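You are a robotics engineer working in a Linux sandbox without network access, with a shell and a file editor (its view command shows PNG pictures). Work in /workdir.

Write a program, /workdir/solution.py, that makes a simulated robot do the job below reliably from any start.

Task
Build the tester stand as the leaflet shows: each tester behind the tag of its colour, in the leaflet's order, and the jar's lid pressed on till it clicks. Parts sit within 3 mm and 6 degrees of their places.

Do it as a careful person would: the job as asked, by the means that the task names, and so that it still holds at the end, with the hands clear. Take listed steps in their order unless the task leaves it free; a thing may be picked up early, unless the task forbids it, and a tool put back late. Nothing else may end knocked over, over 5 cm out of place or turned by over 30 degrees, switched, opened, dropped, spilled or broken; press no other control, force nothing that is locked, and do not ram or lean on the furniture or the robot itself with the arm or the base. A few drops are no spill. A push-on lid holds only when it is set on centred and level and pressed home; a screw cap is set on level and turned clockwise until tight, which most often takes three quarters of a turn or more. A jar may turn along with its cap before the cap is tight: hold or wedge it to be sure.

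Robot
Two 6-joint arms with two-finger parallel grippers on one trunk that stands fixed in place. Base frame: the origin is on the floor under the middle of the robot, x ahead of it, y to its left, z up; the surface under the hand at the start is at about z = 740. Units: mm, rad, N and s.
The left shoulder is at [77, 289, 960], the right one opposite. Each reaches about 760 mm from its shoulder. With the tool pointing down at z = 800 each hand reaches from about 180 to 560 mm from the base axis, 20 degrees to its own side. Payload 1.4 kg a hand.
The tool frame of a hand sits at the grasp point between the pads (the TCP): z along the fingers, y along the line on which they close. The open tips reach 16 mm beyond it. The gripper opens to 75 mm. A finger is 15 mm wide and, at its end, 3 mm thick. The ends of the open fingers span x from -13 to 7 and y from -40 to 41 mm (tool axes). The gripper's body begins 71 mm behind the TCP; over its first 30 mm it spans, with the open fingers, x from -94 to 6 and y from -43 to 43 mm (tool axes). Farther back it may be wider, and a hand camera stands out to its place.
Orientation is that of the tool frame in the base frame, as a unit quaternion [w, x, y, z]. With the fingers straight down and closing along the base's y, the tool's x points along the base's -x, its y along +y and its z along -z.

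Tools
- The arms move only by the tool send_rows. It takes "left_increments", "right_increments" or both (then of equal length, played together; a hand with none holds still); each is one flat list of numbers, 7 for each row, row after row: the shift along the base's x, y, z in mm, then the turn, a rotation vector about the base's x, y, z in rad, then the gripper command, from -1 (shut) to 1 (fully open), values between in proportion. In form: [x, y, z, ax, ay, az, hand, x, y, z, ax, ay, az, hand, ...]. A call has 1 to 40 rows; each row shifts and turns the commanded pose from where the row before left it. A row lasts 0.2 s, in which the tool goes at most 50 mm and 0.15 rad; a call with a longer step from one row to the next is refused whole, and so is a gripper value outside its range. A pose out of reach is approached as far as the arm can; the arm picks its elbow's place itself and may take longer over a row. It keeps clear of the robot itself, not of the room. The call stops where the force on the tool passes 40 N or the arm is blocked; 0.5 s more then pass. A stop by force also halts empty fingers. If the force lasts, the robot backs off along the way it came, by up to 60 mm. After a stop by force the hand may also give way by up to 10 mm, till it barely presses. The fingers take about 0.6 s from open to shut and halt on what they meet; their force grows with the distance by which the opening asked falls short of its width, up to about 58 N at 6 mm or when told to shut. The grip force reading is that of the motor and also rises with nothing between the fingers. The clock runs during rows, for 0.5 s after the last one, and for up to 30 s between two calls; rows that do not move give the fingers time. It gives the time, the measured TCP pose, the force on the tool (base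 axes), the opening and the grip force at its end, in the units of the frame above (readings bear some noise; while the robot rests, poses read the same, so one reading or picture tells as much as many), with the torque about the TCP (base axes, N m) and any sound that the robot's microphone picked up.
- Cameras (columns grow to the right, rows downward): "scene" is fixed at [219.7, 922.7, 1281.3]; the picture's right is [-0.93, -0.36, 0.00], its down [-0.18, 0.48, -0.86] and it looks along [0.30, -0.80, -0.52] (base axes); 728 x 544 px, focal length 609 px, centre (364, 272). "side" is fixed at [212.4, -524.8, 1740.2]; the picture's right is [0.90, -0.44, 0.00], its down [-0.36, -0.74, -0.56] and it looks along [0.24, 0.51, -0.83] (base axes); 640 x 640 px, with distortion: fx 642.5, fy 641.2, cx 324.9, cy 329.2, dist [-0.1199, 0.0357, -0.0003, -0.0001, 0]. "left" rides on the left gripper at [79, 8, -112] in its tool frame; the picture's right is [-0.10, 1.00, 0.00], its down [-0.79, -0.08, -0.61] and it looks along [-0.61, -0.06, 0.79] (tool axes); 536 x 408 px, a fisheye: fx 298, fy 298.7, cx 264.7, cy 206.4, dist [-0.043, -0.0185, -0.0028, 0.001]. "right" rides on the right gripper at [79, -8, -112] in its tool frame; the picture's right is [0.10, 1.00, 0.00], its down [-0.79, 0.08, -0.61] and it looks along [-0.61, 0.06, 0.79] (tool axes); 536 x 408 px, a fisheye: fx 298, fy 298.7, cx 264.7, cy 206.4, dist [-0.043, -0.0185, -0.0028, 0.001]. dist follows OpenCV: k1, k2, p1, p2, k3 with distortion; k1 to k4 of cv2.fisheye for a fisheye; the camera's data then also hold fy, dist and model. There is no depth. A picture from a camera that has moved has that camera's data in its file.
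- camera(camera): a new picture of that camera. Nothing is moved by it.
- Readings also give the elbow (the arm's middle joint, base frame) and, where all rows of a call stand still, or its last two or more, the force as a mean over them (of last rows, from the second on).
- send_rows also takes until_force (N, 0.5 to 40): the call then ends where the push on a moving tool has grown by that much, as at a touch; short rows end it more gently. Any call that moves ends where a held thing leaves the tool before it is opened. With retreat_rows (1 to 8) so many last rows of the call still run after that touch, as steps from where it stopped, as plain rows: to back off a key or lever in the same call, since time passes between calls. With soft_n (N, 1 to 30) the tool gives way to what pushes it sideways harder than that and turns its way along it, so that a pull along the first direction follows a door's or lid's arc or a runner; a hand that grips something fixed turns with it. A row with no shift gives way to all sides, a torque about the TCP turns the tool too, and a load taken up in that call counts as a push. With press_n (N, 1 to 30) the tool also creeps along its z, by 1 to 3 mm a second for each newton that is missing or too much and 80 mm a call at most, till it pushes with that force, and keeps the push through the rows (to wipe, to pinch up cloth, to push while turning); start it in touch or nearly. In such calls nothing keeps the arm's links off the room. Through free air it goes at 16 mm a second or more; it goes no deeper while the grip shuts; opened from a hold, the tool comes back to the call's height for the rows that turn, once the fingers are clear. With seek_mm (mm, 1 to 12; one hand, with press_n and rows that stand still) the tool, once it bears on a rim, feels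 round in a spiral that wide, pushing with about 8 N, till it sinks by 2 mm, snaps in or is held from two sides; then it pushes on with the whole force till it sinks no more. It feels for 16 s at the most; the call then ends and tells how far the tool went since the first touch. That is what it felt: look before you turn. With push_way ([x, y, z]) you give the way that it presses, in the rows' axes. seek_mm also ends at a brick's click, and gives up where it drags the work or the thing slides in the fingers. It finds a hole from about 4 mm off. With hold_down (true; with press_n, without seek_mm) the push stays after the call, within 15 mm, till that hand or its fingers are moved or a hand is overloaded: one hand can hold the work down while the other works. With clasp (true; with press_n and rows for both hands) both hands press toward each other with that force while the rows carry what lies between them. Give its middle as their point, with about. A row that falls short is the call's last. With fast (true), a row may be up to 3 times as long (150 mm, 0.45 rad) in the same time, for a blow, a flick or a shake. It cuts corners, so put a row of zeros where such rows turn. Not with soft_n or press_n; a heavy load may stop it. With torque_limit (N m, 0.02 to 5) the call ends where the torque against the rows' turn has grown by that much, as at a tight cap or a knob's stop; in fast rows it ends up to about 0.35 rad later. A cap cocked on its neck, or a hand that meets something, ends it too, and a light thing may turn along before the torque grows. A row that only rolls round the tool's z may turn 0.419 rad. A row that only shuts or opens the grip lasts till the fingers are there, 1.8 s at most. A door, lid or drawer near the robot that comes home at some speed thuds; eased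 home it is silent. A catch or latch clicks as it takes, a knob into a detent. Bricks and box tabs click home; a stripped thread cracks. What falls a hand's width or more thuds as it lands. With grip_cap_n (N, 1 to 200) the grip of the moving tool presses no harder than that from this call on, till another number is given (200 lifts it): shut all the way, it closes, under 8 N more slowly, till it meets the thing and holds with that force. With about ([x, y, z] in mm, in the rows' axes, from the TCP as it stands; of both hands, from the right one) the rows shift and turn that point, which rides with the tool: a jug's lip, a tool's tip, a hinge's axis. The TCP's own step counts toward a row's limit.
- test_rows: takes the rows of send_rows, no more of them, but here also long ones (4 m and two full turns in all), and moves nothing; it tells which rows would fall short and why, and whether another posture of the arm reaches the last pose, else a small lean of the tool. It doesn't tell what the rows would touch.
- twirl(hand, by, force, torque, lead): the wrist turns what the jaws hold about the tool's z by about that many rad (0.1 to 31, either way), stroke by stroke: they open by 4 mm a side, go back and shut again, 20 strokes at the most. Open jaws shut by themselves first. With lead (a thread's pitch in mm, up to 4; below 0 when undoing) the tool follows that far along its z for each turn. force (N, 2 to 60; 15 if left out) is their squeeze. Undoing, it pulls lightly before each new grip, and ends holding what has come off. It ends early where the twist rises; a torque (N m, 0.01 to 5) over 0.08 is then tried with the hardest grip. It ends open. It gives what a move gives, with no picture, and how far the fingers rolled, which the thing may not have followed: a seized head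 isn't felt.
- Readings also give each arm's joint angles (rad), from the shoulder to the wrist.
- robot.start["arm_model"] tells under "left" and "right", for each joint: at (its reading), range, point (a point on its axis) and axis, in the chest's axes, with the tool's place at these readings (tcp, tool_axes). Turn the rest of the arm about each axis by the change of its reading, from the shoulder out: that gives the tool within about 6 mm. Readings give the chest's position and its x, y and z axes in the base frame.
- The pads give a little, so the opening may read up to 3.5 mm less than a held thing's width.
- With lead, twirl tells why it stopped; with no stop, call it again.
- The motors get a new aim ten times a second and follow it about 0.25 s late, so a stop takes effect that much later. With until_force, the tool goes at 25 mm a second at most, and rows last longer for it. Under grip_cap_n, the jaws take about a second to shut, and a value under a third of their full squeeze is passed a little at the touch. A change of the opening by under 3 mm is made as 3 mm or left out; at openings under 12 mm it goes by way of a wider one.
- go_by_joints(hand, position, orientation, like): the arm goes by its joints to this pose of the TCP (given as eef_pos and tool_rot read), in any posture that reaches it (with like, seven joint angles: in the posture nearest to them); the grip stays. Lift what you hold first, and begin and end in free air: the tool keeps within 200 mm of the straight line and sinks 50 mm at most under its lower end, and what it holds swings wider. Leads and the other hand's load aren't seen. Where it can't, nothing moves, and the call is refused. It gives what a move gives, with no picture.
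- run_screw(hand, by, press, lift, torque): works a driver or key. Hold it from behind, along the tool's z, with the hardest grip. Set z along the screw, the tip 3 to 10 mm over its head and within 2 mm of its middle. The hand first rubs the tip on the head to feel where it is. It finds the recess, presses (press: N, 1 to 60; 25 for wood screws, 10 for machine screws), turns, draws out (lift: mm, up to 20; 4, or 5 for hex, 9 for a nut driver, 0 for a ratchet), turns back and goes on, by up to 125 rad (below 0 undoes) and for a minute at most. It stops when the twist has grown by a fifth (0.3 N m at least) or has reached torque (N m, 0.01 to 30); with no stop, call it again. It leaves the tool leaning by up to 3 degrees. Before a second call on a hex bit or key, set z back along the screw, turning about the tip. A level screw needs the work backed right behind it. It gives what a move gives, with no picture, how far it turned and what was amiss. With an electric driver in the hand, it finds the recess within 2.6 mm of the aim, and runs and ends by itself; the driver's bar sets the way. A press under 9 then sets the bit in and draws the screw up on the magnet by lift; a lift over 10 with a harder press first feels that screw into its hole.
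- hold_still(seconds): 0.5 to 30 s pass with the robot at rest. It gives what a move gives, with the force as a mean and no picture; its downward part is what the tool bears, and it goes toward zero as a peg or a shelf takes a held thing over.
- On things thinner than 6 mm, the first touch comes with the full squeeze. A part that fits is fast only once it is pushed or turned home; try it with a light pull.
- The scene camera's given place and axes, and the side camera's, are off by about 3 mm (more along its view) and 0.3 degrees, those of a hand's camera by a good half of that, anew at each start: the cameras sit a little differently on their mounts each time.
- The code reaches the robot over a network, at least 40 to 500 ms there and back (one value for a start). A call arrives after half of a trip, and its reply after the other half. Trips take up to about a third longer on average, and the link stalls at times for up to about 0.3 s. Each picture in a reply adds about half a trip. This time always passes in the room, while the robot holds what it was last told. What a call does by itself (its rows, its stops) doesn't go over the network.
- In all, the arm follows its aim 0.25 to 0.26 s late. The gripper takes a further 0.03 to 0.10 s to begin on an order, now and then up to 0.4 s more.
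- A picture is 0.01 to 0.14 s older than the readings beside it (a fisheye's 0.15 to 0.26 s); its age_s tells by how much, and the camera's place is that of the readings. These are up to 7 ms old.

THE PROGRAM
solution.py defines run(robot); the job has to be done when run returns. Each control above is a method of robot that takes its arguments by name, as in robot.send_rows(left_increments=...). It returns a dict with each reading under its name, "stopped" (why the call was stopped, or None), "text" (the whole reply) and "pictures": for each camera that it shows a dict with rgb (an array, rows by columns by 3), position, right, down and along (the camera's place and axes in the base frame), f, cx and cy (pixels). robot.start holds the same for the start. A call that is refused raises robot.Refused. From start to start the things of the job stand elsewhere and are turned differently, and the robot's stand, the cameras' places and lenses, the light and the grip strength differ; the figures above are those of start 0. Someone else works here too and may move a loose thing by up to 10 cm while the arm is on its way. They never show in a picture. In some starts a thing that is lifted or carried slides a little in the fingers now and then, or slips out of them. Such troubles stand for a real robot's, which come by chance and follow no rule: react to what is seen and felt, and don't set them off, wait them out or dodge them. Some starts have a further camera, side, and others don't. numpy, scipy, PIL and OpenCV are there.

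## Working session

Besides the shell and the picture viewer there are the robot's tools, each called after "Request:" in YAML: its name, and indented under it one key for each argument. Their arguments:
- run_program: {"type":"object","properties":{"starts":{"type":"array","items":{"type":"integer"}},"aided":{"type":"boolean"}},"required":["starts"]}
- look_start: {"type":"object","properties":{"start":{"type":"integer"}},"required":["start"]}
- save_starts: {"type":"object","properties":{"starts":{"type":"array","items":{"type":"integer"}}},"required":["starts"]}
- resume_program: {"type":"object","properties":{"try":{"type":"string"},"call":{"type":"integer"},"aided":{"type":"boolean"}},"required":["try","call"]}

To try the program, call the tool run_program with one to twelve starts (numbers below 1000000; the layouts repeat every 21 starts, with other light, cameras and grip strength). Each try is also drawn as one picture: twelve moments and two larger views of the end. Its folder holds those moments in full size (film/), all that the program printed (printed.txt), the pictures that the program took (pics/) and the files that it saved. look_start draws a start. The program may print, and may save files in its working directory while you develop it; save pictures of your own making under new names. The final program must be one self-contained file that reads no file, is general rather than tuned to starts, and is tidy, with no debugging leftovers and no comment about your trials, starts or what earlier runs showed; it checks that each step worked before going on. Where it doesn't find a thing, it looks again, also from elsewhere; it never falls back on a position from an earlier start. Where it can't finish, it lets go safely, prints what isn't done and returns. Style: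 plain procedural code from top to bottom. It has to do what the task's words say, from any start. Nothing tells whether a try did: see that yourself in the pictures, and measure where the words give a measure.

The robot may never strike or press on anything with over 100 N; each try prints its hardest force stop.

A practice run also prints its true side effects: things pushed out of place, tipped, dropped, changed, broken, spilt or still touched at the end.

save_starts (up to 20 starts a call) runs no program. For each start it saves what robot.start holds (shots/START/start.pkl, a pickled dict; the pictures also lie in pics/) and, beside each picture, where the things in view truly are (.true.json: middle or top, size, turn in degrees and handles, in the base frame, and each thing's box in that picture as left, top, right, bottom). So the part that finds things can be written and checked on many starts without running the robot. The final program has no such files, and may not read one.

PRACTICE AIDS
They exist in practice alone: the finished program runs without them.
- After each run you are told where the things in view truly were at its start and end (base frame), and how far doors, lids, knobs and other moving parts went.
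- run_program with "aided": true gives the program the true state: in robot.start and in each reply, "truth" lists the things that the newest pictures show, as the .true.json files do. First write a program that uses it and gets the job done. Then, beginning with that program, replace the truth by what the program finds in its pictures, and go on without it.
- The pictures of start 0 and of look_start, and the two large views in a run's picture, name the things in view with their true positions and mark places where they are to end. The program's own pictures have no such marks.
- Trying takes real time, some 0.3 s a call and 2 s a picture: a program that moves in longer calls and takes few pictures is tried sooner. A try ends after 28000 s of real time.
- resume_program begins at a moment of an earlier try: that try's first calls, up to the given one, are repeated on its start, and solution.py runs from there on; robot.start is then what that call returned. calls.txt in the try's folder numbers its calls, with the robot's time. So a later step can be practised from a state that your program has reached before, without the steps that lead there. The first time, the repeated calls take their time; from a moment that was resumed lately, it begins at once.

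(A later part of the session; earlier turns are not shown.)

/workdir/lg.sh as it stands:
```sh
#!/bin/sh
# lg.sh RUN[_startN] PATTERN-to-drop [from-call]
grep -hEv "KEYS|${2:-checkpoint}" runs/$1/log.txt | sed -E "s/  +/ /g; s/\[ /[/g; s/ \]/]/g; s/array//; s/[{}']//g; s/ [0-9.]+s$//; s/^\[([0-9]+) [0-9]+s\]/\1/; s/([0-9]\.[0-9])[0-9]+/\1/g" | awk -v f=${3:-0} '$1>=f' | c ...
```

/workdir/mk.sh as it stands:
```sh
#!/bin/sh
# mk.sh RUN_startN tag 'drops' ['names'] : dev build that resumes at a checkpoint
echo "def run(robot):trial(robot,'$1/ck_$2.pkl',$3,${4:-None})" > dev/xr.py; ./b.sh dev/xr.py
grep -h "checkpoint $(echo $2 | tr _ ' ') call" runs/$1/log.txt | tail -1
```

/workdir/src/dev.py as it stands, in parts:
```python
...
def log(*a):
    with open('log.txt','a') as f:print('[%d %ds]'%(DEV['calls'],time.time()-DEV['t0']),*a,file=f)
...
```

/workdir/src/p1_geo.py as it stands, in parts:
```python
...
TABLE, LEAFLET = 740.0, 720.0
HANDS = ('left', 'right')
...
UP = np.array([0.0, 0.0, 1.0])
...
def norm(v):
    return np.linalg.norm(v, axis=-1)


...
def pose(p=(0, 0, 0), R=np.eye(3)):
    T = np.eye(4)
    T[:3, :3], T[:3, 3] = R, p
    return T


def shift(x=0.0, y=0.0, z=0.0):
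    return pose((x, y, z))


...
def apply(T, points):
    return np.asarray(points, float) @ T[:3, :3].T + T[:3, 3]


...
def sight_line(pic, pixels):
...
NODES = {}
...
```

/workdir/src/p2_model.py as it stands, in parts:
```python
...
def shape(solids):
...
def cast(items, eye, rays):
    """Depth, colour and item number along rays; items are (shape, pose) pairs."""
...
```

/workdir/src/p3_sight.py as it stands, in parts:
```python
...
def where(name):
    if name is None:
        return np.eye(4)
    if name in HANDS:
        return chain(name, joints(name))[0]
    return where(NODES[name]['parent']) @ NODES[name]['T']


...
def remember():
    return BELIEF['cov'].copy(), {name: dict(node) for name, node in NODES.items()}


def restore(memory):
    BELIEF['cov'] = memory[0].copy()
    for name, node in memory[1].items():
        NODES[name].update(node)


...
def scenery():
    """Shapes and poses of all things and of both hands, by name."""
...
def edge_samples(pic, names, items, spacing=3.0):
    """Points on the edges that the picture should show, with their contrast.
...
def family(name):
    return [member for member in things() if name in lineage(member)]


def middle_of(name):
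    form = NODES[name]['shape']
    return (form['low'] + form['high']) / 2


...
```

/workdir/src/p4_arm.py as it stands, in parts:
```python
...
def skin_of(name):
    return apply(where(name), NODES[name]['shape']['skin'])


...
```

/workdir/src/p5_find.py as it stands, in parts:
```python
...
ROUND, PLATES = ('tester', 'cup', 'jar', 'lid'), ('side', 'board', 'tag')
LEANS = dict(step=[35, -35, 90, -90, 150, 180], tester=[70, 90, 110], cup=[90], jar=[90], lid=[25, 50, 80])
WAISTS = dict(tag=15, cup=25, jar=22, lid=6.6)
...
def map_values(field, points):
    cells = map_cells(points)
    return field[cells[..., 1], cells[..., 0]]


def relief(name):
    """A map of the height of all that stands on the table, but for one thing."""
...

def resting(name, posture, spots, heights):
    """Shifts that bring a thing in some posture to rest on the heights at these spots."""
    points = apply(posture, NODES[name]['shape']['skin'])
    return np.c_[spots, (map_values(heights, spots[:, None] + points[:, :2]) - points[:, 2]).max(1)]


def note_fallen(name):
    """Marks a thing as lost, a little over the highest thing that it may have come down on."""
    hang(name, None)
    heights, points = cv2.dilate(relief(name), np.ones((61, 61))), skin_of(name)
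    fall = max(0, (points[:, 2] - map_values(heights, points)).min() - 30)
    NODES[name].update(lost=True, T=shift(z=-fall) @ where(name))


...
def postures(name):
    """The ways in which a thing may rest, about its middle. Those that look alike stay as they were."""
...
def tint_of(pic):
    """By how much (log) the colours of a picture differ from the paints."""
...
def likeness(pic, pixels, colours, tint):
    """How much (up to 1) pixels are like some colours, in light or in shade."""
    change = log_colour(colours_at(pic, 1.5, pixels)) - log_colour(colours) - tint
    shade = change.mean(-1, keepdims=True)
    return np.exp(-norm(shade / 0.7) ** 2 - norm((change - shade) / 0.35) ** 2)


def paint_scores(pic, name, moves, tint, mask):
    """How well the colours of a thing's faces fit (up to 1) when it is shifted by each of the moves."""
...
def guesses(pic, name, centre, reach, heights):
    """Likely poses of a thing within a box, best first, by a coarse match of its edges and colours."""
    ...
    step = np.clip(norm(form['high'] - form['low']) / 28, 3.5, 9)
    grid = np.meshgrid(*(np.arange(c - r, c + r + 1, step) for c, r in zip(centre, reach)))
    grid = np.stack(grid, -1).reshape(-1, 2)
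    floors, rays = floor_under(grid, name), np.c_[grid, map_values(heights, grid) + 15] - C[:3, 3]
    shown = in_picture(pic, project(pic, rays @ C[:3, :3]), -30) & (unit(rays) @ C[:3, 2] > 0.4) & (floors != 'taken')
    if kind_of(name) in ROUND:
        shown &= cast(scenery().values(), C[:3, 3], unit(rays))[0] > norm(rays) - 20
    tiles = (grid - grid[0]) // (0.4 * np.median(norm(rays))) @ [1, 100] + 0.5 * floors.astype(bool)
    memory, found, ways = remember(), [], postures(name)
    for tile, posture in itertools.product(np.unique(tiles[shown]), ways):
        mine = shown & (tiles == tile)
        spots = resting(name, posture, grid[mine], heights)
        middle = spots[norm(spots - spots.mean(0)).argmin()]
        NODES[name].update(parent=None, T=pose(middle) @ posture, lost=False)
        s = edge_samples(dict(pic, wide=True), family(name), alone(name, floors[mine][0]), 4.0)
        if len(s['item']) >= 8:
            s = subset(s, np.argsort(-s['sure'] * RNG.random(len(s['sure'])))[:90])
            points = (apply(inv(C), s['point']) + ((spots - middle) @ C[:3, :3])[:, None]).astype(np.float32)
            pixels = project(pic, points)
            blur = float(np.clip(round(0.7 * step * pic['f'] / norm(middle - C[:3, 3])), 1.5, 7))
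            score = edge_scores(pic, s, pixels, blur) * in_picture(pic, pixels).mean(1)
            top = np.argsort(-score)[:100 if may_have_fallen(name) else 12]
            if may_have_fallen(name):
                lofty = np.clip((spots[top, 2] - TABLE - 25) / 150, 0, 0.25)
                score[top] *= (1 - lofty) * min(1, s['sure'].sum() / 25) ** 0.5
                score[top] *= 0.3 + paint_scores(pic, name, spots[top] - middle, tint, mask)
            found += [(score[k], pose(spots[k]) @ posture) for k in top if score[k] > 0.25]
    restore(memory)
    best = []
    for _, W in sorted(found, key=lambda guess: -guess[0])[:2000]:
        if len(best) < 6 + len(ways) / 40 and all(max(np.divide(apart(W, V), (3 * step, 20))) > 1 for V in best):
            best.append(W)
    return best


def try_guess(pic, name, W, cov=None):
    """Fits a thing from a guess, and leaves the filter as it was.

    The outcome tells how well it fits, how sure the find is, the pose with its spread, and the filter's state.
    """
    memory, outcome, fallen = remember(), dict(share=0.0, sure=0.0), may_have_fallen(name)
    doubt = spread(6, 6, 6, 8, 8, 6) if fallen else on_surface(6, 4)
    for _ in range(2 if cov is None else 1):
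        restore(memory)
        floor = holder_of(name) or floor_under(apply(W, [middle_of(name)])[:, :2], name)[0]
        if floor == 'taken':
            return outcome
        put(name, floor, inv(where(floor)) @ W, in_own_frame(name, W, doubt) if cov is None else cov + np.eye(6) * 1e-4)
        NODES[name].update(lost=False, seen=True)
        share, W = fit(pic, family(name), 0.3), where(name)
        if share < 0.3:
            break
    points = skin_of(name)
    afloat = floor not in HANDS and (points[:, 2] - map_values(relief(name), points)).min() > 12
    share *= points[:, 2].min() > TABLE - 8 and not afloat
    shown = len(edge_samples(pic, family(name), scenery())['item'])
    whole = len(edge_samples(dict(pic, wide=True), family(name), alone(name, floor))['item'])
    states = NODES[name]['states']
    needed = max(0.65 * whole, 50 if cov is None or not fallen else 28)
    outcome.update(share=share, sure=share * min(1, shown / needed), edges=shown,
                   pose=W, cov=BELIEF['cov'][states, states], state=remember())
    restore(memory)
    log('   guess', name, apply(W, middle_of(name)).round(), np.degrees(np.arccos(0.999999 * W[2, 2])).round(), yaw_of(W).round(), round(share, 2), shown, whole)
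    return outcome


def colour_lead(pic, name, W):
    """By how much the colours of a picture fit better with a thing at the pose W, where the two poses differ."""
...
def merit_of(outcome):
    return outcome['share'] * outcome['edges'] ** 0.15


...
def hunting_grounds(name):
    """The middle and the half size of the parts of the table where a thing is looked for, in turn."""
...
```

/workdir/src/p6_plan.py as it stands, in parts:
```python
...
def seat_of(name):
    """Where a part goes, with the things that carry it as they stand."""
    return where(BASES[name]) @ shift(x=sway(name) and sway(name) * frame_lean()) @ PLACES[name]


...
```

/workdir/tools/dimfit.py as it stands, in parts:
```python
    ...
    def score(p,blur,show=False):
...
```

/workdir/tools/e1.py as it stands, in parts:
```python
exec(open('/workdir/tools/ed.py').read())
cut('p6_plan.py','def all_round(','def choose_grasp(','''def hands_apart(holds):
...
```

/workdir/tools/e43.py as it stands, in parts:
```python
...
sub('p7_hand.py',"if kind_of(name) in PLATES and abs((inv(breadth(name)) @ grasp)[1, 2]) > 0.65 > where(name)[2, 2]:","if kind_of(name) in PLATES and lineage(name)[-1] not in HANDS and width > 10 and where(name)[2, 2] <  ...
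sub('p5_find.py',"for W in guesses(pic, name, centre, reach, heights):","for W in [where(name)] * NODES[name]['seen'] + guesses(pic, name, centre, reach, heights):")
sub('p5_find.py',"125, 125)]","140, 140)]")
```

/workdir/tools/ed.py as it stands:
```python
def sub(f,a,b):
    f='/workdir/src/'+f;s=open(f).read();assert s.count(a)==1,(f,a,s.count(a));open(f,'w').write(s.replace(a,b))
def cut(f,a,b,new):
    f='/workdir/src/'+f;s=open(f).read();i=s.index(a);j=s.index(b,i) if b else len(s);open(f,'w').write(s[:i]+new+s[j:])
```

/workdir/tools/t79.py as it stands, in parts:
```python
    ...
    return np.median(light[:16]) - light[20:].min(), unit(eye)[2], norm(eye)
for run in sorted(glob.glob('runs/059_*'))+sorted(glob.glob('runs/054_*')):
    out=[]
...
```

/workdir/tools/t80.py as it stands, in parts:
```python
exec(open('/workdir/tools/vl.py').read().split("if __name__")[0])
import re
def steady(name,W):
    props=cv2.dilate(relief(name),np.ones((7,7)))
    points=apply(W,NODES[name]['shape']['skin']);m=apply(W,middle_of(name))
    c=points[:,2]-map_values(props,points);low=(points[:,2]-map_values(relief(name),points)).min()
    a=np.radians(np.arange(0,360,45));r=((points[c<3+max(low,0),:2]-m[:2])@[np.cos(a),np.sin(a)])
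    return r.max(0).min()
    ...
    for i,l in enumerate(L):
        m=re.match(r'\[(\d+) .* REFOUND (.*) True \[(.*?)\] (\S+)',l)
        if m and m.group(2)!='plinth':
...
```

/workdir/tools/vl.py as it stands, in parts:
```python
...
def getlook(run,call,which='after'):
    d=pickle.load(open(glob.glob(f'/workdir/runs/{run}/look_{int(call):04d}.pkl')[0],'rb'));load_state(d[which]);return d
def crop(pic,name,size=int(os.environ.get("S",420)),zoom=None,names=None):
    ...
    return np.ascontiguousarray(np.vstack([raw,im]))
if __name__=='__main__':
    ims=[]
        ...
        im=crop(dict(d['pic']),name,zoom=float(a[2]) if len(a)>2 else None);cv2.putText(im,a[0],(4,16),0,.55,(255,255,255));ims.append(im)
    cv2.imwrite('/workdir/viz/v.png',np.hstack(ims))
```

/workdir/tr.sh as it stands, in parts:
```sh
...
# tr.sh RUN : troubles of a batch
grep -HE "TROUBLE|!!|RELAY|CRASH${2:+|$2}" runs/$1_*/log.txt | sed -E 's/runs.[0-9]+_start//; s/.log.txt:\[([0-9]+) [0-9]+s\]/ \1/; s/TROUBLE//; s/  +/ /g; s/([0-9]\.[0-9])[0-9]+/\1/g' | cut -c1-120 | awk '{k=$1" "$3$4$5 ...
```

```bash
cd /workdir && export Q=1; python - <<'E'
exec(open('/workdir/tools/ed.py').read())
sub('p5_find.py','''def note_fallen(name):''','''def steady(name, posture, spots, props):
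    """Whether a thing in some posture, at these spots, is borne on all sides of its middle."""
    points, ways = apply(posture, NODES[name]['shape']['skin']), np.radians(np.arange(0, 360, 45))
    touching = spots[:, None, 2] + points[:, 2] - map_values(props, spots[:, None] + points) < 3
    return (touching @ (points[:, :2] @ [np.cos(ways), np.sin(ways)] > -5)).all(1)


def note_fallen(name):''')
sub('p5_find.py',"""    memory, found, ways = remember(), [], postures(name)
""","""    memory, found, ways, props = remember(), [], postures(name), cv2.dilate(heights, np.ones((11, 11)))
""")
sub('p5_find.py',"""                score[top] *= 0.3 + paint_scores(pic, name, spots[top] - middle, tint, mask)
""","""                score[top] *= 0.3 + paint_scores(pic, name, spots[top] - middle, tint, mask)
                score[top] *= 0.65 + 0.35 * steady(name, posture, spots[top], props)
""")
sub('p5_find.py',"""    share *= points[:, 2].min() > TABLE - 8 and not afloat
""","""    phantom = fallen and share > 0.6 and floor not in HANDS and colour_lead(pic, name, shift(z=-1000) @ W) > 0.15
    share *= points[:, 2].min() > TABLE - 8 and not afloat and not phantom
""")
E
cat > tools/t81.py <<'E'
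# t81 RUN name call... : replay a search on recorded pictures
exec(open('/workdir/tools/vl.py').read().split("if __name__")[0])
run,name=sys.argv[1],sys.argv[2].replace('_',' ');ims=[]
for c in sys.argv[3:]:
    d=getlook(run,c);pic=dict(d['pic']);t=time.time()
    centre,reach=hunting_grounds(name)[0]
    if os.environ.get('AT'):centre=np.array(eval(os.environ['AT']))
    H=cv2.erode(relief(name),np.ones((5,5)))
    o=[try_guess(pic,name,W) for W in guesses(pic,name,centre,reach,H)];o=sorted([x for x in o if 'pose' in x],key=lambda x:-merit_of(x))
    print(c,pic['node'],'%.0fs'%(time.time()-t),*['\n  %s tilt %.0f sh %.2f sure %.2f n%d'%(apply(x['pose'],middle_of(name)).round(),np.degrees(np.arccos(.99999*x['pose'][2,2])),x['share'],x['sure'],x['edges']) for x in o[:3]])
    if o:restore(o[0]['state']);ims.append(crop(pic,name,names=[name]))
if ims:cv2.imwrite('/workdir/viz/v.png',np.hstack(ims))
E
python tools/t81.py 060_start49 lid 953 955 957 962;python tools/t81.py 059_start45 lid 746; for s in 40 43; do ./lg.sh 059_start$s "checkpoint|watch|inhand|guess" | grep -A9 "DROP AT tag"; done
```

```text
953 camera right 12s 
  [ 483. -138.  745.] tilt 18 sh 0.98 sure 0.98 n52 
  [ 483. -138.  741.] tilt 1 sh 0.97 sure 0.87 n45 
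  [ 482. -138.  748.] tilt 25 sh 0.83 sure 0.83 n63
955 camera right 12s 
  [ 478. -138.  753.] tilt 36 sh 0.89 sure 0.89 n59 
  [ 477. -136.  755.] tilt 52 sh 0.87 sure 0.87 n53 
  [ 477. -137.  755.] tilt 37 sh 0.81 sure 0.81 n56
957 camera right 11s 
  [ 480. -139.  747.] tilt 2 sh 0.91 sure 0.91 n66 
  [ 478. -143.  754.] tilt 63 sh 0.90 sure 0.90 n55 
  [ 479. -141.  752.] tilt 41 sh 0.89 sure 0.89 n57
962 camera right 11s 
  [ 479. -141.  751.] tilt 39 sh 0.96 sure 0.90 n47 
  [ 480. -140.  749.] tilt 4 sh 0.93 sure 0.93 n56 
  [ 479. -143.  752.] tilt 24 sh 0.95 sure 0.93 n49
746 camera right 12s 
  [446.  -4. 767.] tilt 80 sh 0.87 sure 0.87 n67 
  [446.  -5. 767.] tilt 28 sh 0.86 sure 0.86 n68 
  [447.   1. 763.] tilt 40 sh 0.86 sure 0.86 n64
265 DROP AT tag red [431. 97. 926.]
266 KEY heard thud
266 TROUBLE DROPPED tag red
269 look left plinth: 0.8, right tray: 0.8, left tray: 0.8
270 look scene left tray: 0.9, plinth: 0.9, right tray: 0.8
271 look side right tray: 0.7, plinth: 0.7, left tray: 0.9
273 look left plinth: 0.8, right tray: 0.9, left tray: 0.8
273 REFOUND tag red True [327. 102. 759.] 91.0 -131.0 None
273 ease -100.0
273 rescue 1.9
312 DROP AT tag red [360. 178. 907.]
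313 TROUBLE DROPPED tag red
316 look left plinth: 0.7, left tray: 0.8, right tray: 0.9
318 look left plinth: 0.8, left tray: 0.8, right tray: 0.9
320 look left plinth: 0.8, left tray: 0.8, right tray: 0.8
321 look scene left tray: 0.9, plinth: 0.7, right tray: 0.9
322 look side right tray: 0.7, plinth: 0.8, left tray: 0.9
324 look left plinth: 0.7, right tray: 0.8, left tray: 0.8
326 look left plinth: 0.8, right tray: 0.8, left tray: 0.9
328 look left plinth: 0.8, right tray: 0.9, left tray: 0.9
```

```bash
cd /workdir && export Q=1; python - <<'E'
exec(open('/workdir/tools/ed.py').read())
sub('p5_find.py','''    points = skin_of(name)
    afloat = floor not in HANDS and (points[:, 2] - map_values(relief(name), points)).min() > 12
''','''    points, heights, middle = skin_of(name), relief(name), apply(W, middle_of(name))
    height = (points[:, 2] - map_values(heights, points)).min()
    afloat = floor not in HANDS and height > 12
    borne = steady(name, pose(-middle) @ W, np.array([middle - max(0, height) * UP]), widened(heights, 6))[0]
''')
sub('p5_find.py',"edges=shown,\n","edges=shown, borne=borne,\n")
sub('p5_find.py',"""    return outcome['share'] * outcome['edges'] ** 0.15
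""","""    return outcome['share'] * outcome['edges'] ** 0.15 * (1 if outcome['borne'] else 0.88)
""")
sub('p5_find.py',"cv2.dilate(heights, np.ones((11, 11)))","widened(heights, 10)")
sub('p5_find.py',"cv2.dilate(relief(name), np.ones((61, 61)))","widened(relief(name), 60)")
sub('p5_find.py',"def resting(name",'''def widened(heights, mm):
    return cv2.dilate(heights, np.ones((mm + 1, mm + 1)))


def resting(name''')
sub('p5_find.py',"touching = spots[:, None, 2] + points[:, 2] - map_values(props, spots[:, None] + points) < 3","touching = spots[:, None, 2] + points[:, 2] - map_values(props, spots[:, None] + points) < 3")
E
python tools/t81.py 060_start49 lid 953 955;python tools/t81.py 059_start40 tag_red 269 270 271 273;  cp viz/v.png viz/a.png; python tools/t81.py 059_start43 tag_red 316 318 321 322; grep -h "red scent" runs/059_start4[03]/printed.txt | head -2; ./mk.sh 059_start49 lid_dropped "{}" "['lid']"
```

```text
953 camera right 11s 
  [ 483. -138.  745.] tilt 18 sh 0.98 sure 0.98 n52 
  [ 483. -138.  741.] tilt 1 sh 0.97 sure 0.87 n45 
  [ 482. -138.  748.] tilt 25 sh 0.83 sure 0.83 n63
955 camera right 10s 
  [ 478. -138.  753.] tilt 36 sh 0.89 sure 0.89 n59 
  [ 477. -136.  755.] tilt 52 sh 0.87 sure 0.87 n53 
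  [ 477. -137.  755.] tilt 37 sh 0.81 sure 0.81 n56
269 camera left 10s
270 camera scene 6s
271 camera side 7s 
  [331.  98. 764.] tilt 95 sh 0.00 sure 0.00 n29 
  [345.  89. 772.] tilt 54 sh 0.00 sure 0.00 n24 
  [328.  99. 761.] tilt 89 sh 0.00 sure 0.00 n29
273 camera left 11s 
  [337. 111. 777.] tilt 14 sh 0.57 sure 0.42 n37 
  [335. 113. 778.] tilt 34 sh 0.56 sure 0.33 n30 
  [336. 112. 776.] tilt 10 sh 0.50 sure 0.36 n36
316 camera left 12s 
  [476. 198. 741.] tilt 89 sh 0.99 sure 0.61 n31 
  [469. 205. 744.] tilt 68 sh 0.99 sure 0.48 n24 
  [469. 204. 744.] tilt 68 sh 0.99 sure 0.40 n20
318 camera left 12s 
  [477. 197. 741.] tilt 90 sh 0.98 sure 0.65 n33 
  [467. 208. 745.] tilt 73 sh 0.98 sure 0.59 n30 
  [477. 197. 741.] tilt 88 sh 0.99 sure 0.51 n26
321 camera scene 7s 
  [473. 209. 745.] tilt 70 sh 0.91 sure 0.66 n36 
  [472. 210. 745.] tilt 71 sh 0.90 sure 0.59 n33 
  [469. 211. 748.] tilt 71 sh 0.81 sure 0.58 n36
322 camera side 5s
[949 2652s] == checkpoint lid dropped call 949
```

```bash
cd /workdir; ls runs | tail -2; grep -n "borne\|phantom\|def steady\|widened" src/p5_find.py; cp -r src bak/src_m; tail -1 solution.py | cut -c1-150; sed -n 57,64p src/p2_model.py
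```

```text
059_start49
060_start49
51:def widened(heights, mm):
61:def steady(name, posture, spots, props):
62:    """Whether a thing in some posture, at these spots, is borne on all sides of its middle."""
71:    heights, points = widened(relief(name), 60), skin_of(name)
166:    memory, found, ways, props = remember(), [], postures(name), widened(heights, 10)
214:    borne = steady(name, pose(-middle) @ W, np.array([middle - max(0, height) * UP]), widened(heights, 6))[0]
215:    phantom = fallen and share > 0.6 and floor not in HANDS and colour_lead(pic, name, shift(z=-1000) @ W) > 0.15
216:    share *= points[:, 2].min() > TABLE - 8 and not afloat and not phantom
221:    outcome.update(share=share, sure=share * min(1, shown / needed), edges=shown, borne=borne,
269:    return outcome['share'] * outcome['edges'] ** 0.15 * (1 if outcome['borne'] else 0.88)
def run(robot):trial(robot,'059_start49/ck_lid_dropped.pkl',{},['lid'])
def skin(solid):
    """A few points on a solid, for telling whether it hits something."""
    if 'cylinder' in solid:
        x, y, low, high, r = solid['cylinder']
        return [(x + r * np.cos(a), y + r * np.sin(a), z)
                for a in np.radians(range(0, 360, 45)) for z in (low, (low + high) / 2, high)]
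    return np.vstack([solid['corners']] + [np.linspace(a, b, 2 + int(norm(b - a) / 14))[1:-1]
                                           for a, b in solid['edges']])
```

Request:
resume_program:
  try: "059_start49"
  call: 949

```text
start 49: the program ran to its end; ended at 2172 s after 81 calls; force stops 0; side effects: none; picture: runs/061_start49/film.png
truly, at the start (base frame, mm): pink stone plinth middle [472.0, 35.0, 750.0], turned 121.0 degrees; stepped side middle [582.0, 401.0, 825.0], turned 4.0 degrees; stepped side middle [625.0, 404.0, 825.0], turned 4.0 degrees; wooden step middle [404.0, 332.0, 754.0], turned -86.0 degrees; wooden step middle [479.0, 338.0, 754.0], turned -86.0 degrees; name board middle [541.0, 342.0, 778.0], turned -86.0 degrees; red scent tag middle [485.0, -230.0, 763.0], turned -93.0 degrees; red tester middle [594.0, -306.0, 784.0], turned -93.0 degrees; orange scent tag middle [476.0, -370.0, 763.0], turned -93.0 degrees; orange tester middle [658.0, -240.0, 784.0], turned -93.0 degrees; yellow scent tag middle [445.0, -227.0, 763.0], turned -93.0 degrees; yellow tester middle [654.0, -310.0, 784.0], turned -93.0 degrees; green scent tag middle [480.0, -300.0, 763.0], turned -93.0 degrees; green tester middle [590.0, -376.0, 784.0], turned -93.0 degrees; blue scent tag middle [436.0, -367.0, 763.0], turned -93.0 degrees; blue tester middle [650.0, -380.0, 784.0], turned -93.0 degrees
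truly, at the end (base frame, mm): pink stone plinth middle [403.0, 11.0, 750.0], turned -40.0 degrees; stepped side middle [494.0, -29.0, 825.0], turned -40.0 degrees; stepped side middle [348.0, 93.0, 825.0], turned -40.0 degrees; wooden step middle [431.0, 43.0, 832.0], turned -40.0 degrees; wooden step middle [399.0, 5.0, 798.0], turned -39.0 degrees; name board middle [453.0, 71.0, 905.0], turned -40.0 degrees; red scent tag middle [376.0, 68.0, 846.0], turned -40.0 degrees; red tester middle [391.0, 86.0, 864.0], turned -43.0 degrees; orange scent tag middle [421.0, 31.0, 846.0], turned -40.0 degrees; orange tester middle [436.0, 49.0, 864.0], turned -45.0 degrees; yellow scent tag middle [465.0, -6.0, 846.0], turned -40.0 degrees; yellow tester middle [480.0, 12.0, 864.0], turned -44.0 degrees; green scent tag middle [344.0, 30.0, 812.0], turned 141.0 degrees; green tester middle [359.0, 47.0, 830.0], turned -36.0 degrees; blue scent tag middle [387.0, -6.0, 815.0], turned -39.0 degrees; blue tester middle [404.0, 11.0, 830.0], turned 72.0 degrees
Trying again, as the lid is not where it was.
built lid
```

```bash
cd /workdir; ./lg.sh $(ls runs | tail -1) "checkpoint|watch|guess|inhand| look " | head -60
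```

```text
955 REFOUND lid True [481. -139. 743.] 174.0 0.0 None
955 ease -100.0
955 rescue 2.4
956 PICK right lid [-0.2 -1.9 -5.3] 180.0 42 -4.0
962 over lid -0.4
965 shut [0.4 0.2 -1.0 0.0 0.6 -0.0] 42.1
967 meeting [-100, -15, -100, -100, 9, 7, -100, -100, -4, -1, -100, -100, -1, 9, -100, -100, -4, -1, -100, -100, 8, 3, -100, -100, -10]
967 HAND OVER right [393.9 92.6 1029.6 -23.1 116.2 124.8] [3. -0. 18.5 179.3 -0. -15.6]
978 over lid 2.1
981 shut [0.4 -0.7 -1.7 -0.3 0.1 0.0] 41.1
986 SET DOWN left [289.6 -107.0 740. 0. 0. 40.]
994 PICK right lid [-1.1 2.7 18.5] 10.0 42 0.0
996 TROUBLE the lid is not where it was
1001 REFOUND lid True [327. -188. 750.] 7.0 20.0 None
1001 ease 9.3
1001 PICK right lid [-4. -0.1 18.5] 20.0 42 0.0
1009 over lid 0.0
1012 shut [0.7 0.2 0.0 0.2 0.1 -0.2] 42.1
1022 aimed [-0.2 -0.3 -0.0 -0.0 0.0 0.0]
1023 pressed [1.7 -1.7 0.4 -0.3 0.0 -0.0] 0.6
1024 KEY heard snap
1024 press 10 [-0.1 -1.2 -0.7 -0.2 -0. -0.0] [0.3, -0.4, 7.5]
1026 relaxed [1.3 -0.7 0.2 0.1 -0.0 -0.0]
1030 DONE lid [0.1 -0.5 0.0 -0.0 0.0 -102.6] lean -0.1 None
```

```bash
cd /workdir && export Q=1; ./lg.sh 059_start46 "checkpoint|watch|inhand|guess| look " | grep -B3 -A6 "DROP AT cup"; ./lg.sh 059_start44 "checkpoint|watch|inhand|guess| look " | grep -A4 "DROP AT tester";./lg.sh 059_start45 "checkpoint|watch|inhand|guess| look " | grep -A4 "DROP AT tester"; ./lg.sh 059_start48 "checkpoint|watch|inhand|guess| look " | grep -A4 "DROP AT tag"; ./lg.sh 059_start42 "checkpoint|watch|inhand|guess| look " | grep -A22 "DROP AT side"; for s in 46 44 45 48; do n=$(grep -E "DROP AT $( [ $s = 46 ] && echo cup || ([ $s = 48 ] && echo tag || echo tester))" runs/059_start$s/log.txt | sed -E 's/^\[([0-9]+) .*/\1/'); echo $s $(ls runs/059_start$s | grep look_ | sed 's/look_0*//; s/.pkl//'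 | awk -v n=$n '$1>n' | head -7); done
```

```text
915 PICK left cup [-3. -0.1 48.] 30.0 40 0.0
923 over cup 0.1
927 shut [-4.6 -0.4 -0.5 0.1 -0.6 0.1] 39.0
932 DROP AT cup [241. 151. 1042.]
933 KEY heard thud
933 TROUBLE DROPPED cup
991 REFOUND cup False [241. 152. 877.] 11.0 42.0 None
991 GAVE UP cup the cup cannot be found
991 ease 10.0
991 PICK right jar [-2.9 -0.6 31.] 40.0 40 0.0
747 DROP AT tester purple [421. 113. 864.]
748 TROUBLE DROPPED tester purple
753 REFOUND tester purple True [325. 141. 757.] 76.0 120.0 None
753 ease -340.8
753 rescue -6.0
502 DROP AT tester yellow [469. 128. 942.]
503 TROUBLE DROPPED tester yellow
562 REFOUND tester yellow False [469. 128. 942.] 10.0 -54.0 None
562 GAVE UP tester yellow the tester yellow cannot be found
562 ease 10.0
308 DROP AT tag green [385. 106. 871.]
309 TROUBLE DROPPED tag green
376 REFOUND tag green False [382. 105. 871.] 11.0 -48.0 None
376 GAVE UP tag green the tag green cannot be found
376 ease 9.7
97 DROP AT side 1 [586. 285. 980.]
98 KEY heard thud
98 TROUBLE DROPPED side 1
114 REFOUND side 1 True [668. 145. 803.] 49.0 178.0 None
114 ease -50
114 rescue 9.6
115 PICK left side 1 [0. 50. 122.] 20.0 20 0.0
120 over side 1 -0.0
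125 shut [34.5 4.0 -5.6 -0.0 5.8 2.3] 0.0
127 TROUBLE the fingers missed the side 1
127 ease -50
127 rescue 8.7
127 PICK left side 1 [0. 50. 122.] 20.0 20 0.0
132 over side 1 -0.4
136 shut [33. 6.9 -5.0 -0.3 5.8 2.7] 0.0
138 TROUBLE the fingers missed the side 1
138 ease -50
138 rescue 10.4
138 PICK left side 1 [0. 50. 122.] 20.0 20 0.0
143 over side 1 0.5
147 shut [33.6 7.0 -6.5 -0.6 6.1 2.4] 0.0
149 TROUBLE the fingers missed the side 1
149 ease -50
46 936 937 938 940 942 944 946
44 751 753 756 758 759 761 763
45 507 508 509 511 513 515 517
48 312 313 314 316 318 320 323
```

```bash
cd /workdir && export Q=1; cat > tools/pv.py <<'E'
# pv.py RUN:call ... : montage of recorded pictures
exec(open('/workdir/tools/vl.py').read().split("if __name__")[0])
ims=[]
for a in sys.argv[1:]:
    r,c=a.split(':');p=getlook(r,c)['pic'];i=cv2.resize(p['rgb'][...,::-1],(500,380));i=np.ascontiguousarray(i[::-1,::-1] if p.get('model')=='fisheye' else i)
    cv2.putText(i,r[-2:]+':'+c,(4,16),0,.55,(0,0,255),2);ims.append(i)
ims+=[ims[0]*0]*(-len(ims)%3)
cv2.imwrite('/workdir/viz/v.png',np.vstack([np.hstack(ims[k:k+3]) for k in range(0,len(ims),3)]))
E
python tools/pv.py 059_start46:936 059_start46:937 059_start44:753 059_start44:763 059_start45:511 059_start48:316 059_start42:114 059_start42:117 059_start48:318; ./lg.sh 059_start44 "checkpoint|watch|inhand|guess| look " 753| head -24
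```

```text
753 REFOUND tester purple True [325. 141. 757.] 76.0 120.0 None
753 ease -340.8
753 rescue -6.0
754 PICK left tester purple [-9.9 2.5 68.2] 55.0 18 4.0
756 TROUBLE the tester purple is not where it was
830 REFOUND tester purple False [325. 140. 757.] 76.0 120.0 None
830 GAVE UP tester purple the tester purple cannot be found
830 ease 8.8
830 PICK left cup [-2.8 -0.8 48.] 40.0 40 0.0
835 over cup -0.6
838 shut [0.1 -1.2 -0.2 -0.0 0.2 0.2] 39.0
842 DROP AT cup [306. 195. 864.]
843 TROUBLE DROPPED cup
849 REFOUND cup True [244. 227. 770.] 77.0 -65.0 None
849 ease 0.1
849 PICK left cup [-3. 0. 48.] 40.0 40 -4.0
849 tight route left -1.5
851 TROUBLE the cup lies the other way round
851 ease -100.0
851 rescue 10.8
852 PICK left cup [-1.8 0.0 13.3] 110.0 38 0.0
858 over cup -0.2
861 shut [0.8 0.1 1.7 0.2 0.1 -0.0] 38.8
863 meeting [-100, -100, 3, -35, 4, 3, -19, -11, -15, -41, 4, 4, 4, 4, 4, -2, -17, -100, 3, 4, 4, 4, -9, -11, -57]
```

View /workdir/viz/v.png

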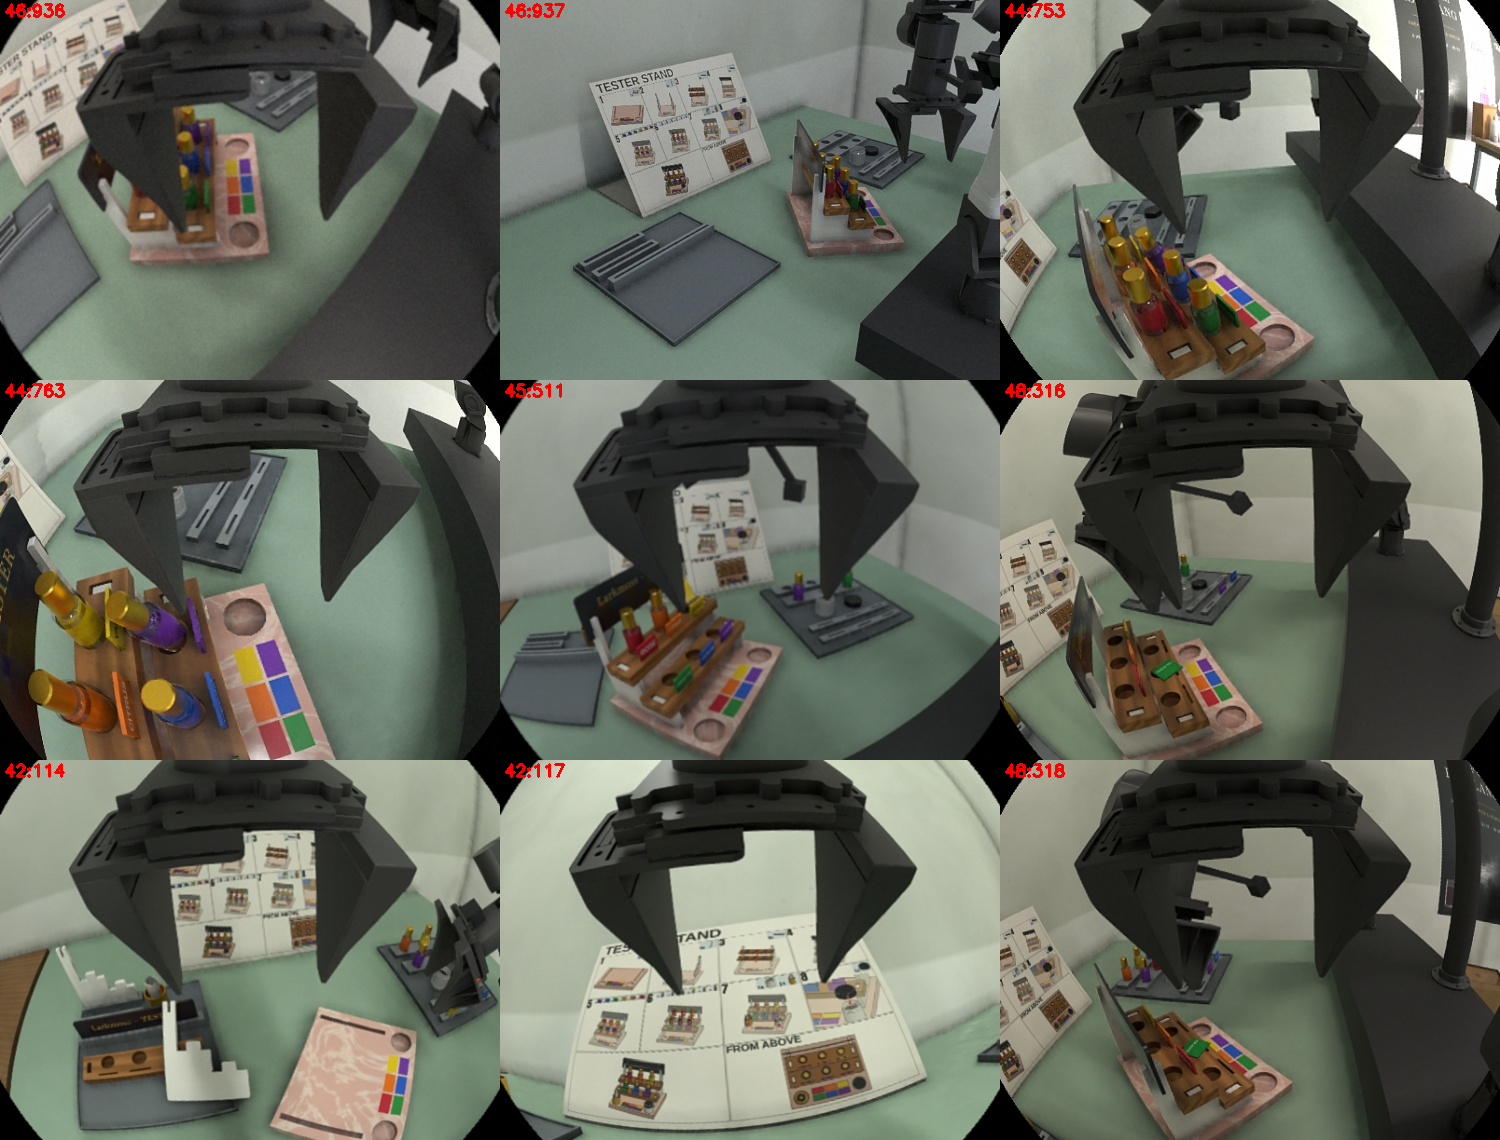

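```bash
cd /workdir && export Q=1; python - <<'E'
exec(open('/workdir/tools/ed.py').read())
cut('p5_find.py',"    points, heights, middle = skin_of(name), relief(name)","    shown = len(edge_samples(pic, family(name), scenery())","    share *= 1 if floor in HANDS else credit(pic, name, fallen and share > 0.6)\n")
sub('p5_find.py',"edges=shown, borne=borne,\n","edges=shown,\n")
sub('p5_find.py'," * (1 if outcome['borne'] else 0.88)","")
sub('p5_find.py',"def try_guess(",'''def credit(pic, name, strict):
    """How far (up to 1) a fitted pose can be believed: things rest on something, and show their colours."""
    W, points, heights, middle = where(name), skin_of(name), relief(name), apply(where(name), middle_of(name))
    height = (points[:, 2] - map_values(heights, points)).min()
    if points[:, 2].min() < TABLE - 8 or height > 12 or (strict and colour_lead(pic, name, shift(z=-1000) @ W) > 0.15):
        return 0.0
    spot = middle - max(0, height) * UP
    return 1.0 if not strict or steady(name, pose(-middle) @ W, spot[None], widened(heights, 6))[0] else 0.85


def try_guess(''')
sub('p5_find.py',"tester=[70, 90, 110]","tester=[25, 55, 75, 90, 110]")
E
sed -n '/^def try_guess/,/^def colour_lead/p' src/p5_find.py | sed -n 6,30p; python tools/t81.py 059_start48 tag_green 316 318; cp viz/v.png viz/a.png;  python tools/t81.py 059_start44 tester_purple 751 763; cp viz/v.png viz/b.png; python tools/t81.py 059_start42 side_1 114; python -c "
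import cv2,numpy as np
cv2.imwrite('viz/v.png',cv2.resize(np.hstack([cv2.imread('viz/%s.png'%c) for c in 'abv']),None,fx=.7,fy=.7))"; grep -n "def look(" -A42 src/p3_sight.py src/p4_arm.py | cut -d- -f3- | head -60
```

```text
    memory, outcome, fallen = remember(), dict(share=0.0, sure=0.0), may_have_fallen(name)
    doubt = spread(6, 6, 6, 8, 8, 6) if fallen else on_surface(6, 4)
    for _ in range(2 if cov is None else 1):
        restore(memory)
        floor = holder_of(name) or floor_under(apply(W, [middle_of(name)])[:, :2], name)[0]
        if floor == 'taken':
            return outcome
        put(name, floor, inv(where(floor)) @ W, in_own_frame(name, W, doubt) if cov is None else cov + np.eye(6) * 1e-4)
        NODES[name].update(lost=False, seen=True)
        share, W = fit(pic, family(name), 0.3), where(name)
        if share < 0.3:
            break
    share *= 1 if floor in HANDS else credit(pic, name, fallen and share > 0.6)
    shown = len(edge_samples(pic, family(name), scenery())['item'])
    whole = len(edge_samples(dict(pic, wide=True), family(name), alone(name, floor))['item'])
    states = NODES[name]['states']
    needed = max(0.65 * whole, 50 if cov is None or not fallen else 28)
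    outcome.update(share=share, sure=share * min(1, shown / needed), edges=shown,
                   pose=W, cov=BELIEF['cov'][states, states], state=remember())
    restore(memory)
    log('   guess', name, apply(W, middle_of(name)).round(), np.degrees(np.arccos(0.999999 * W[2, 2])).round(), yaw_of(W).round(), round(share, 2), shown, whole)
    return outcome


def colour_lead(pic, name, W):
316 camera left 10s 
  [327.  90. 775.] tilt 20 sh 0.20 sure 0.14 n36 
  [324.  91. 774.] tilt 1 sh -1.00 sure -0.50 n25
318 camera left 10s 
  [320.  97. 772.] tilt 45 sh -1.00 sure -0.54 n27
751 camera left 15s 
  [375.  97. 770.] tilt 91 sh 0.59 sure 0.55 n47 
  [346. 125. 769.] tilt 81 sh 0.46 sure 0.44 n47 
  [368.  94. 773.] tilt 91 sh 0.33 sure 0.31 n46
763 camera left 29s 
  [381.  88. 769.] tilt 91 sh 0.47 sure 0.47 n83 
  [368. 113. 791.] tilt 22 sh 0.50 sure 0.39 n39 
  [356. 115. 797.] tilt 22 sh 0.43 sure 0.43 n55
114 camera left 27s 
  [455. 151. 841.] tilt 11 sh 0.93 sure 0.93 n232 
  [458. 149. 834.] tilt 5 sh 0.84 sure 0.84 n213 
  [438. 164. 840.] tilt 5 sh 0.81 sure 0.81 n139
src/p3_sight.py:375:def look(camera, wanted=None, shifts=(0,)):
    """Takes a picture and fits the known things to it, largest group first, then the wanted one."""
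    pic, items, shares = snap(camera), scenery(), {}
    for name in things():
        loosen(name, spread(0.03, 0.03, 0.003, 0.001, 0.001, 0.02))
    groups = {root: [name for name in family(root) if name != wanted] for root in things()
              if NODES[root]['parent'] is None and root != wanted}
    sizes = {root: edge_samples(pic, names, items)['sure'].sum() for root, names in groups.items()}
    roots = [root for root in sorted(sizes, key=sizes.get, reverse=True) if sizes[root] > 15]
    for enough in (0.6, 0.5):
        shares = {root: fit(pic, groups[root], enough) for root in roots}
        if not shares or max(shares.values()) > enough or camera not in HANDS:
            break
        loosen(camera, np.eye(6) * 0.012 ** 2)
    pic['astray'] = [root for root in roots if UNSEEN < shares[root] < 0.4 and sizes[root] > 50]
    pic['share'] = shares
    if wanted:
        shares[wanted] = fit_shifted(pic, wanted, shifts)
    return pic
```

View /workdir/viz/v.png

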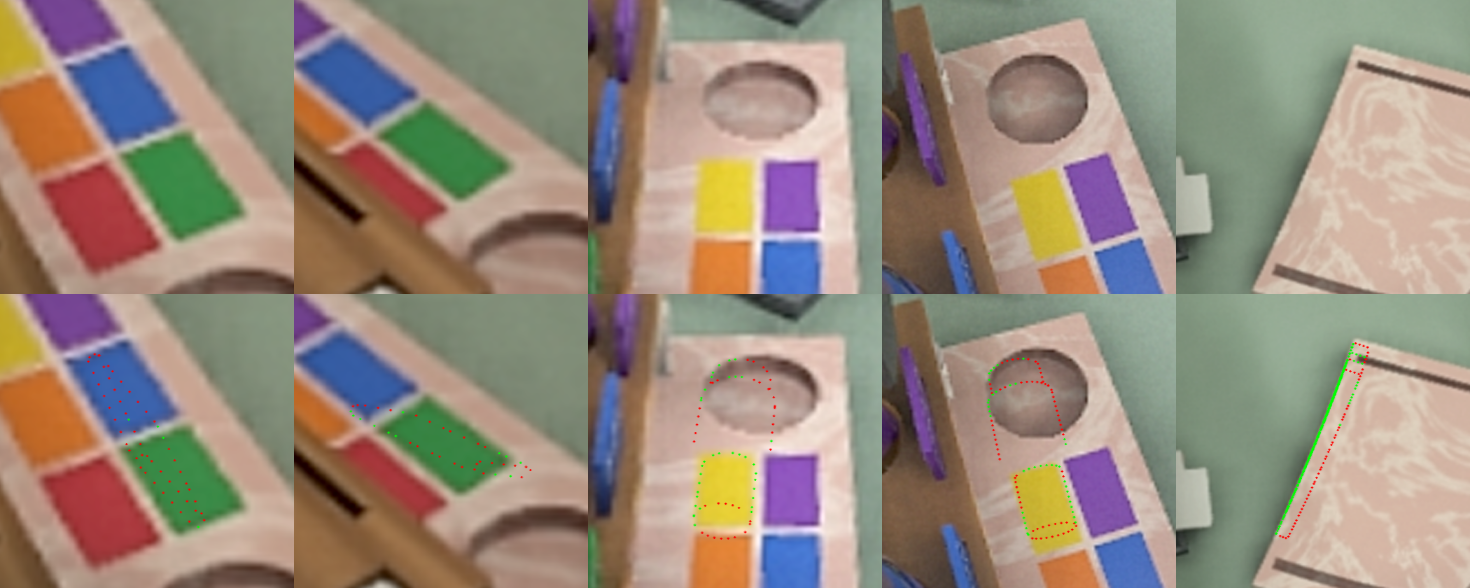

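```bash
cd /workdir && export Q=1; cat > tools/t82.py <<'E'
# rank of the true place among the guesses, on recorded drops
exec(open('/workdir/tools/vl.py').read().split("if __name__")[0])
import re
if os.environ.get('V'):exec(open(os.environ['V']).read())
cases=[('059_start48','tag green',316,None),('059_start48','tag green',318,None),('059_start40','tag red',269,None),('059_start44','tester purple',763,'seat'),('059_start45','tester yellow',511,(499,146,868)),('059_start42','side 1',114,(507,281,784)),('059_start45','lid',746,(446,-4,767))]
bad={('40','tag red'),('42','side 1'),('43','tag red'),('45','lid')}
for run in ['runs/055_start93']+sorted(glob.glob('runs/059_*')):
    L=open(run+'/log.txt').read().split('\n');done=set()
    for i,l in enumerate(L):
        m=re.match(r'\[(\d+) .* REFOUND (.*) True \[(.*?)\]',l)
        if m and m.group(2)!='plinth' and (run[-2:],m.group(2)) not in bad|done and (run[-2:],m.group(2))!=('44','tester purple'):
            done.add((run[-2:],m.group(2)));cases.append((run[5:],m.group(2),int(m.group(1)),tuple(map(float,m.group(3).split()))))
out=[]
for run,name,c,p in cases:
    d=getlook(run,c);pic=dict(d['pic']);t=time.time()
    if not NODES[name]['lost']:continue
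    if p=='seat':p=apply(seat_of(name),middle_of(name))
    G=guesses(pic,name,np.array(p[:2])+17 if p is not None else hunting_grounds(name)[0][0],np.array([110,110]),cv2.erode(relief(name),np.ones((5,5))))
    M=np.array([apply(W,middle_of(name)) for W in G]).reshape(-1,3)
    ok=[k for k,m in enumerate(M) if (norm(m-p)<15 if p is not None else 800<m[2]<822)]
    out.append('%s %s:%s/%d'%(run[-2:],name.replace(' ','')[:7],ok[0] if ok else '-',len(ok)))
    print(out[-1],end=' | ',flush=True)
E
cat > /tmp/v2.py <<'E'
def unexplained(pic, tint=None):
    tint=tint_of(pic)
    C, (rows, columns) = where(pic['node']), pic['rgb'].shape[:2]
    pixels = np.dstack(np.meshgrid(np.arange(1, columns, 3), np.arange(1, rows, 3))).astype(float)
    colour = cast(scenery().values(), C[:3, 3], sight_line(pic, pixels.reshape(-1, 2)) @ C[:3, :3].T)[1]
    known = likeness(pic, pixels, colour.reshape(*pixels.shape[:2], 3), tint)
    return cv2.resize(1 - 0.75 * known, (columns, rows))
E
export OMP_NUM_THREADS=1 OPENBLAS_NUM_THREADS=1; (timeout 560 python tools/t82.py > /tmp/o1 2>&1 &); V=/tmp/v2.py timeout 560 python tools/t82.py > /tmp/o2 2>&1; cat /tmp/o1; echo; echo; cat /tmp/o2
```

```text
48 taggree:-/0 | 48 taggree:-/0 | 40 tagred:-/0 | 44 testerp:-/0 | 45 testery:-/0 | 42 side1:1/1 | 45 lid:0/9 | 93 cup:0/3 | 40 testerg:-/0 | 40 jar:0/2 | 40 lid:0/7 | 41 tagpurp:0/9 | 41 testerp:0/8 | 41 cup:0/1 | 41 lid:0/9 | 43 board:0/2 | 43 testerg:-/0 | 43 cup:0/1 | 43 lid:0/7 | 44 tagred:0/8 | 44 cup:0/2 | 44 jar:0/5 | 45 taggree:0/5 | 45 jar:0/2 | 46 step2:0/6 | 46 tagyell:0/10 | 46 testerb:0/3 | 46 lid:0/9 | 47 tagyell:2/7 | 47 testery:3/2 | 47 jar:-/0 | 48 testery:0/10 | 48 cup:1/1 | 48 lid:0/7 | 49 taggree:0/10 | 49 testerb:0/3 | 49 jar:0/7 | 

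48 taggree:0/10 | 48 taggree:0/6 | 40 tagred:-/0 | 44 testerp:1/1 | 45 testery:-/0 | 42 side1:0/1 | 45 lid:0/9 | 93 cup:0/3 | 40 testerg:-/0 | 40 jar:0/3 | 40 lid:0/7 | 41 tagpurp:0/10 | 41 testerp:0/6 | 41 cup:1/1 | 41 lid:0/9 | 43 board:0/4 | 43 testerg:1/1 | 43 cup:1/1 | 43 lid:0/7 | 44 tagred:0/10 | 44 cup:0/2 | 44 jar:0/6 | 45 taggree:0/6 | 45 jar:0/4 | 46 step2:0/5 | 46 tagyell:0/10 | 46 testerb:0/2 | 46 lid:0/9 | 47 tagyell:1/6 | 47 testery:0/4 | 47 jar:-/0 | 48 testery:0/10 | 48 cup:-/0 | 48 lid:0/5 | 49 taggree:0/10 | 49 testerb:0/4 | 49 jar:0/7 | 49 lid:0/6 | 
```

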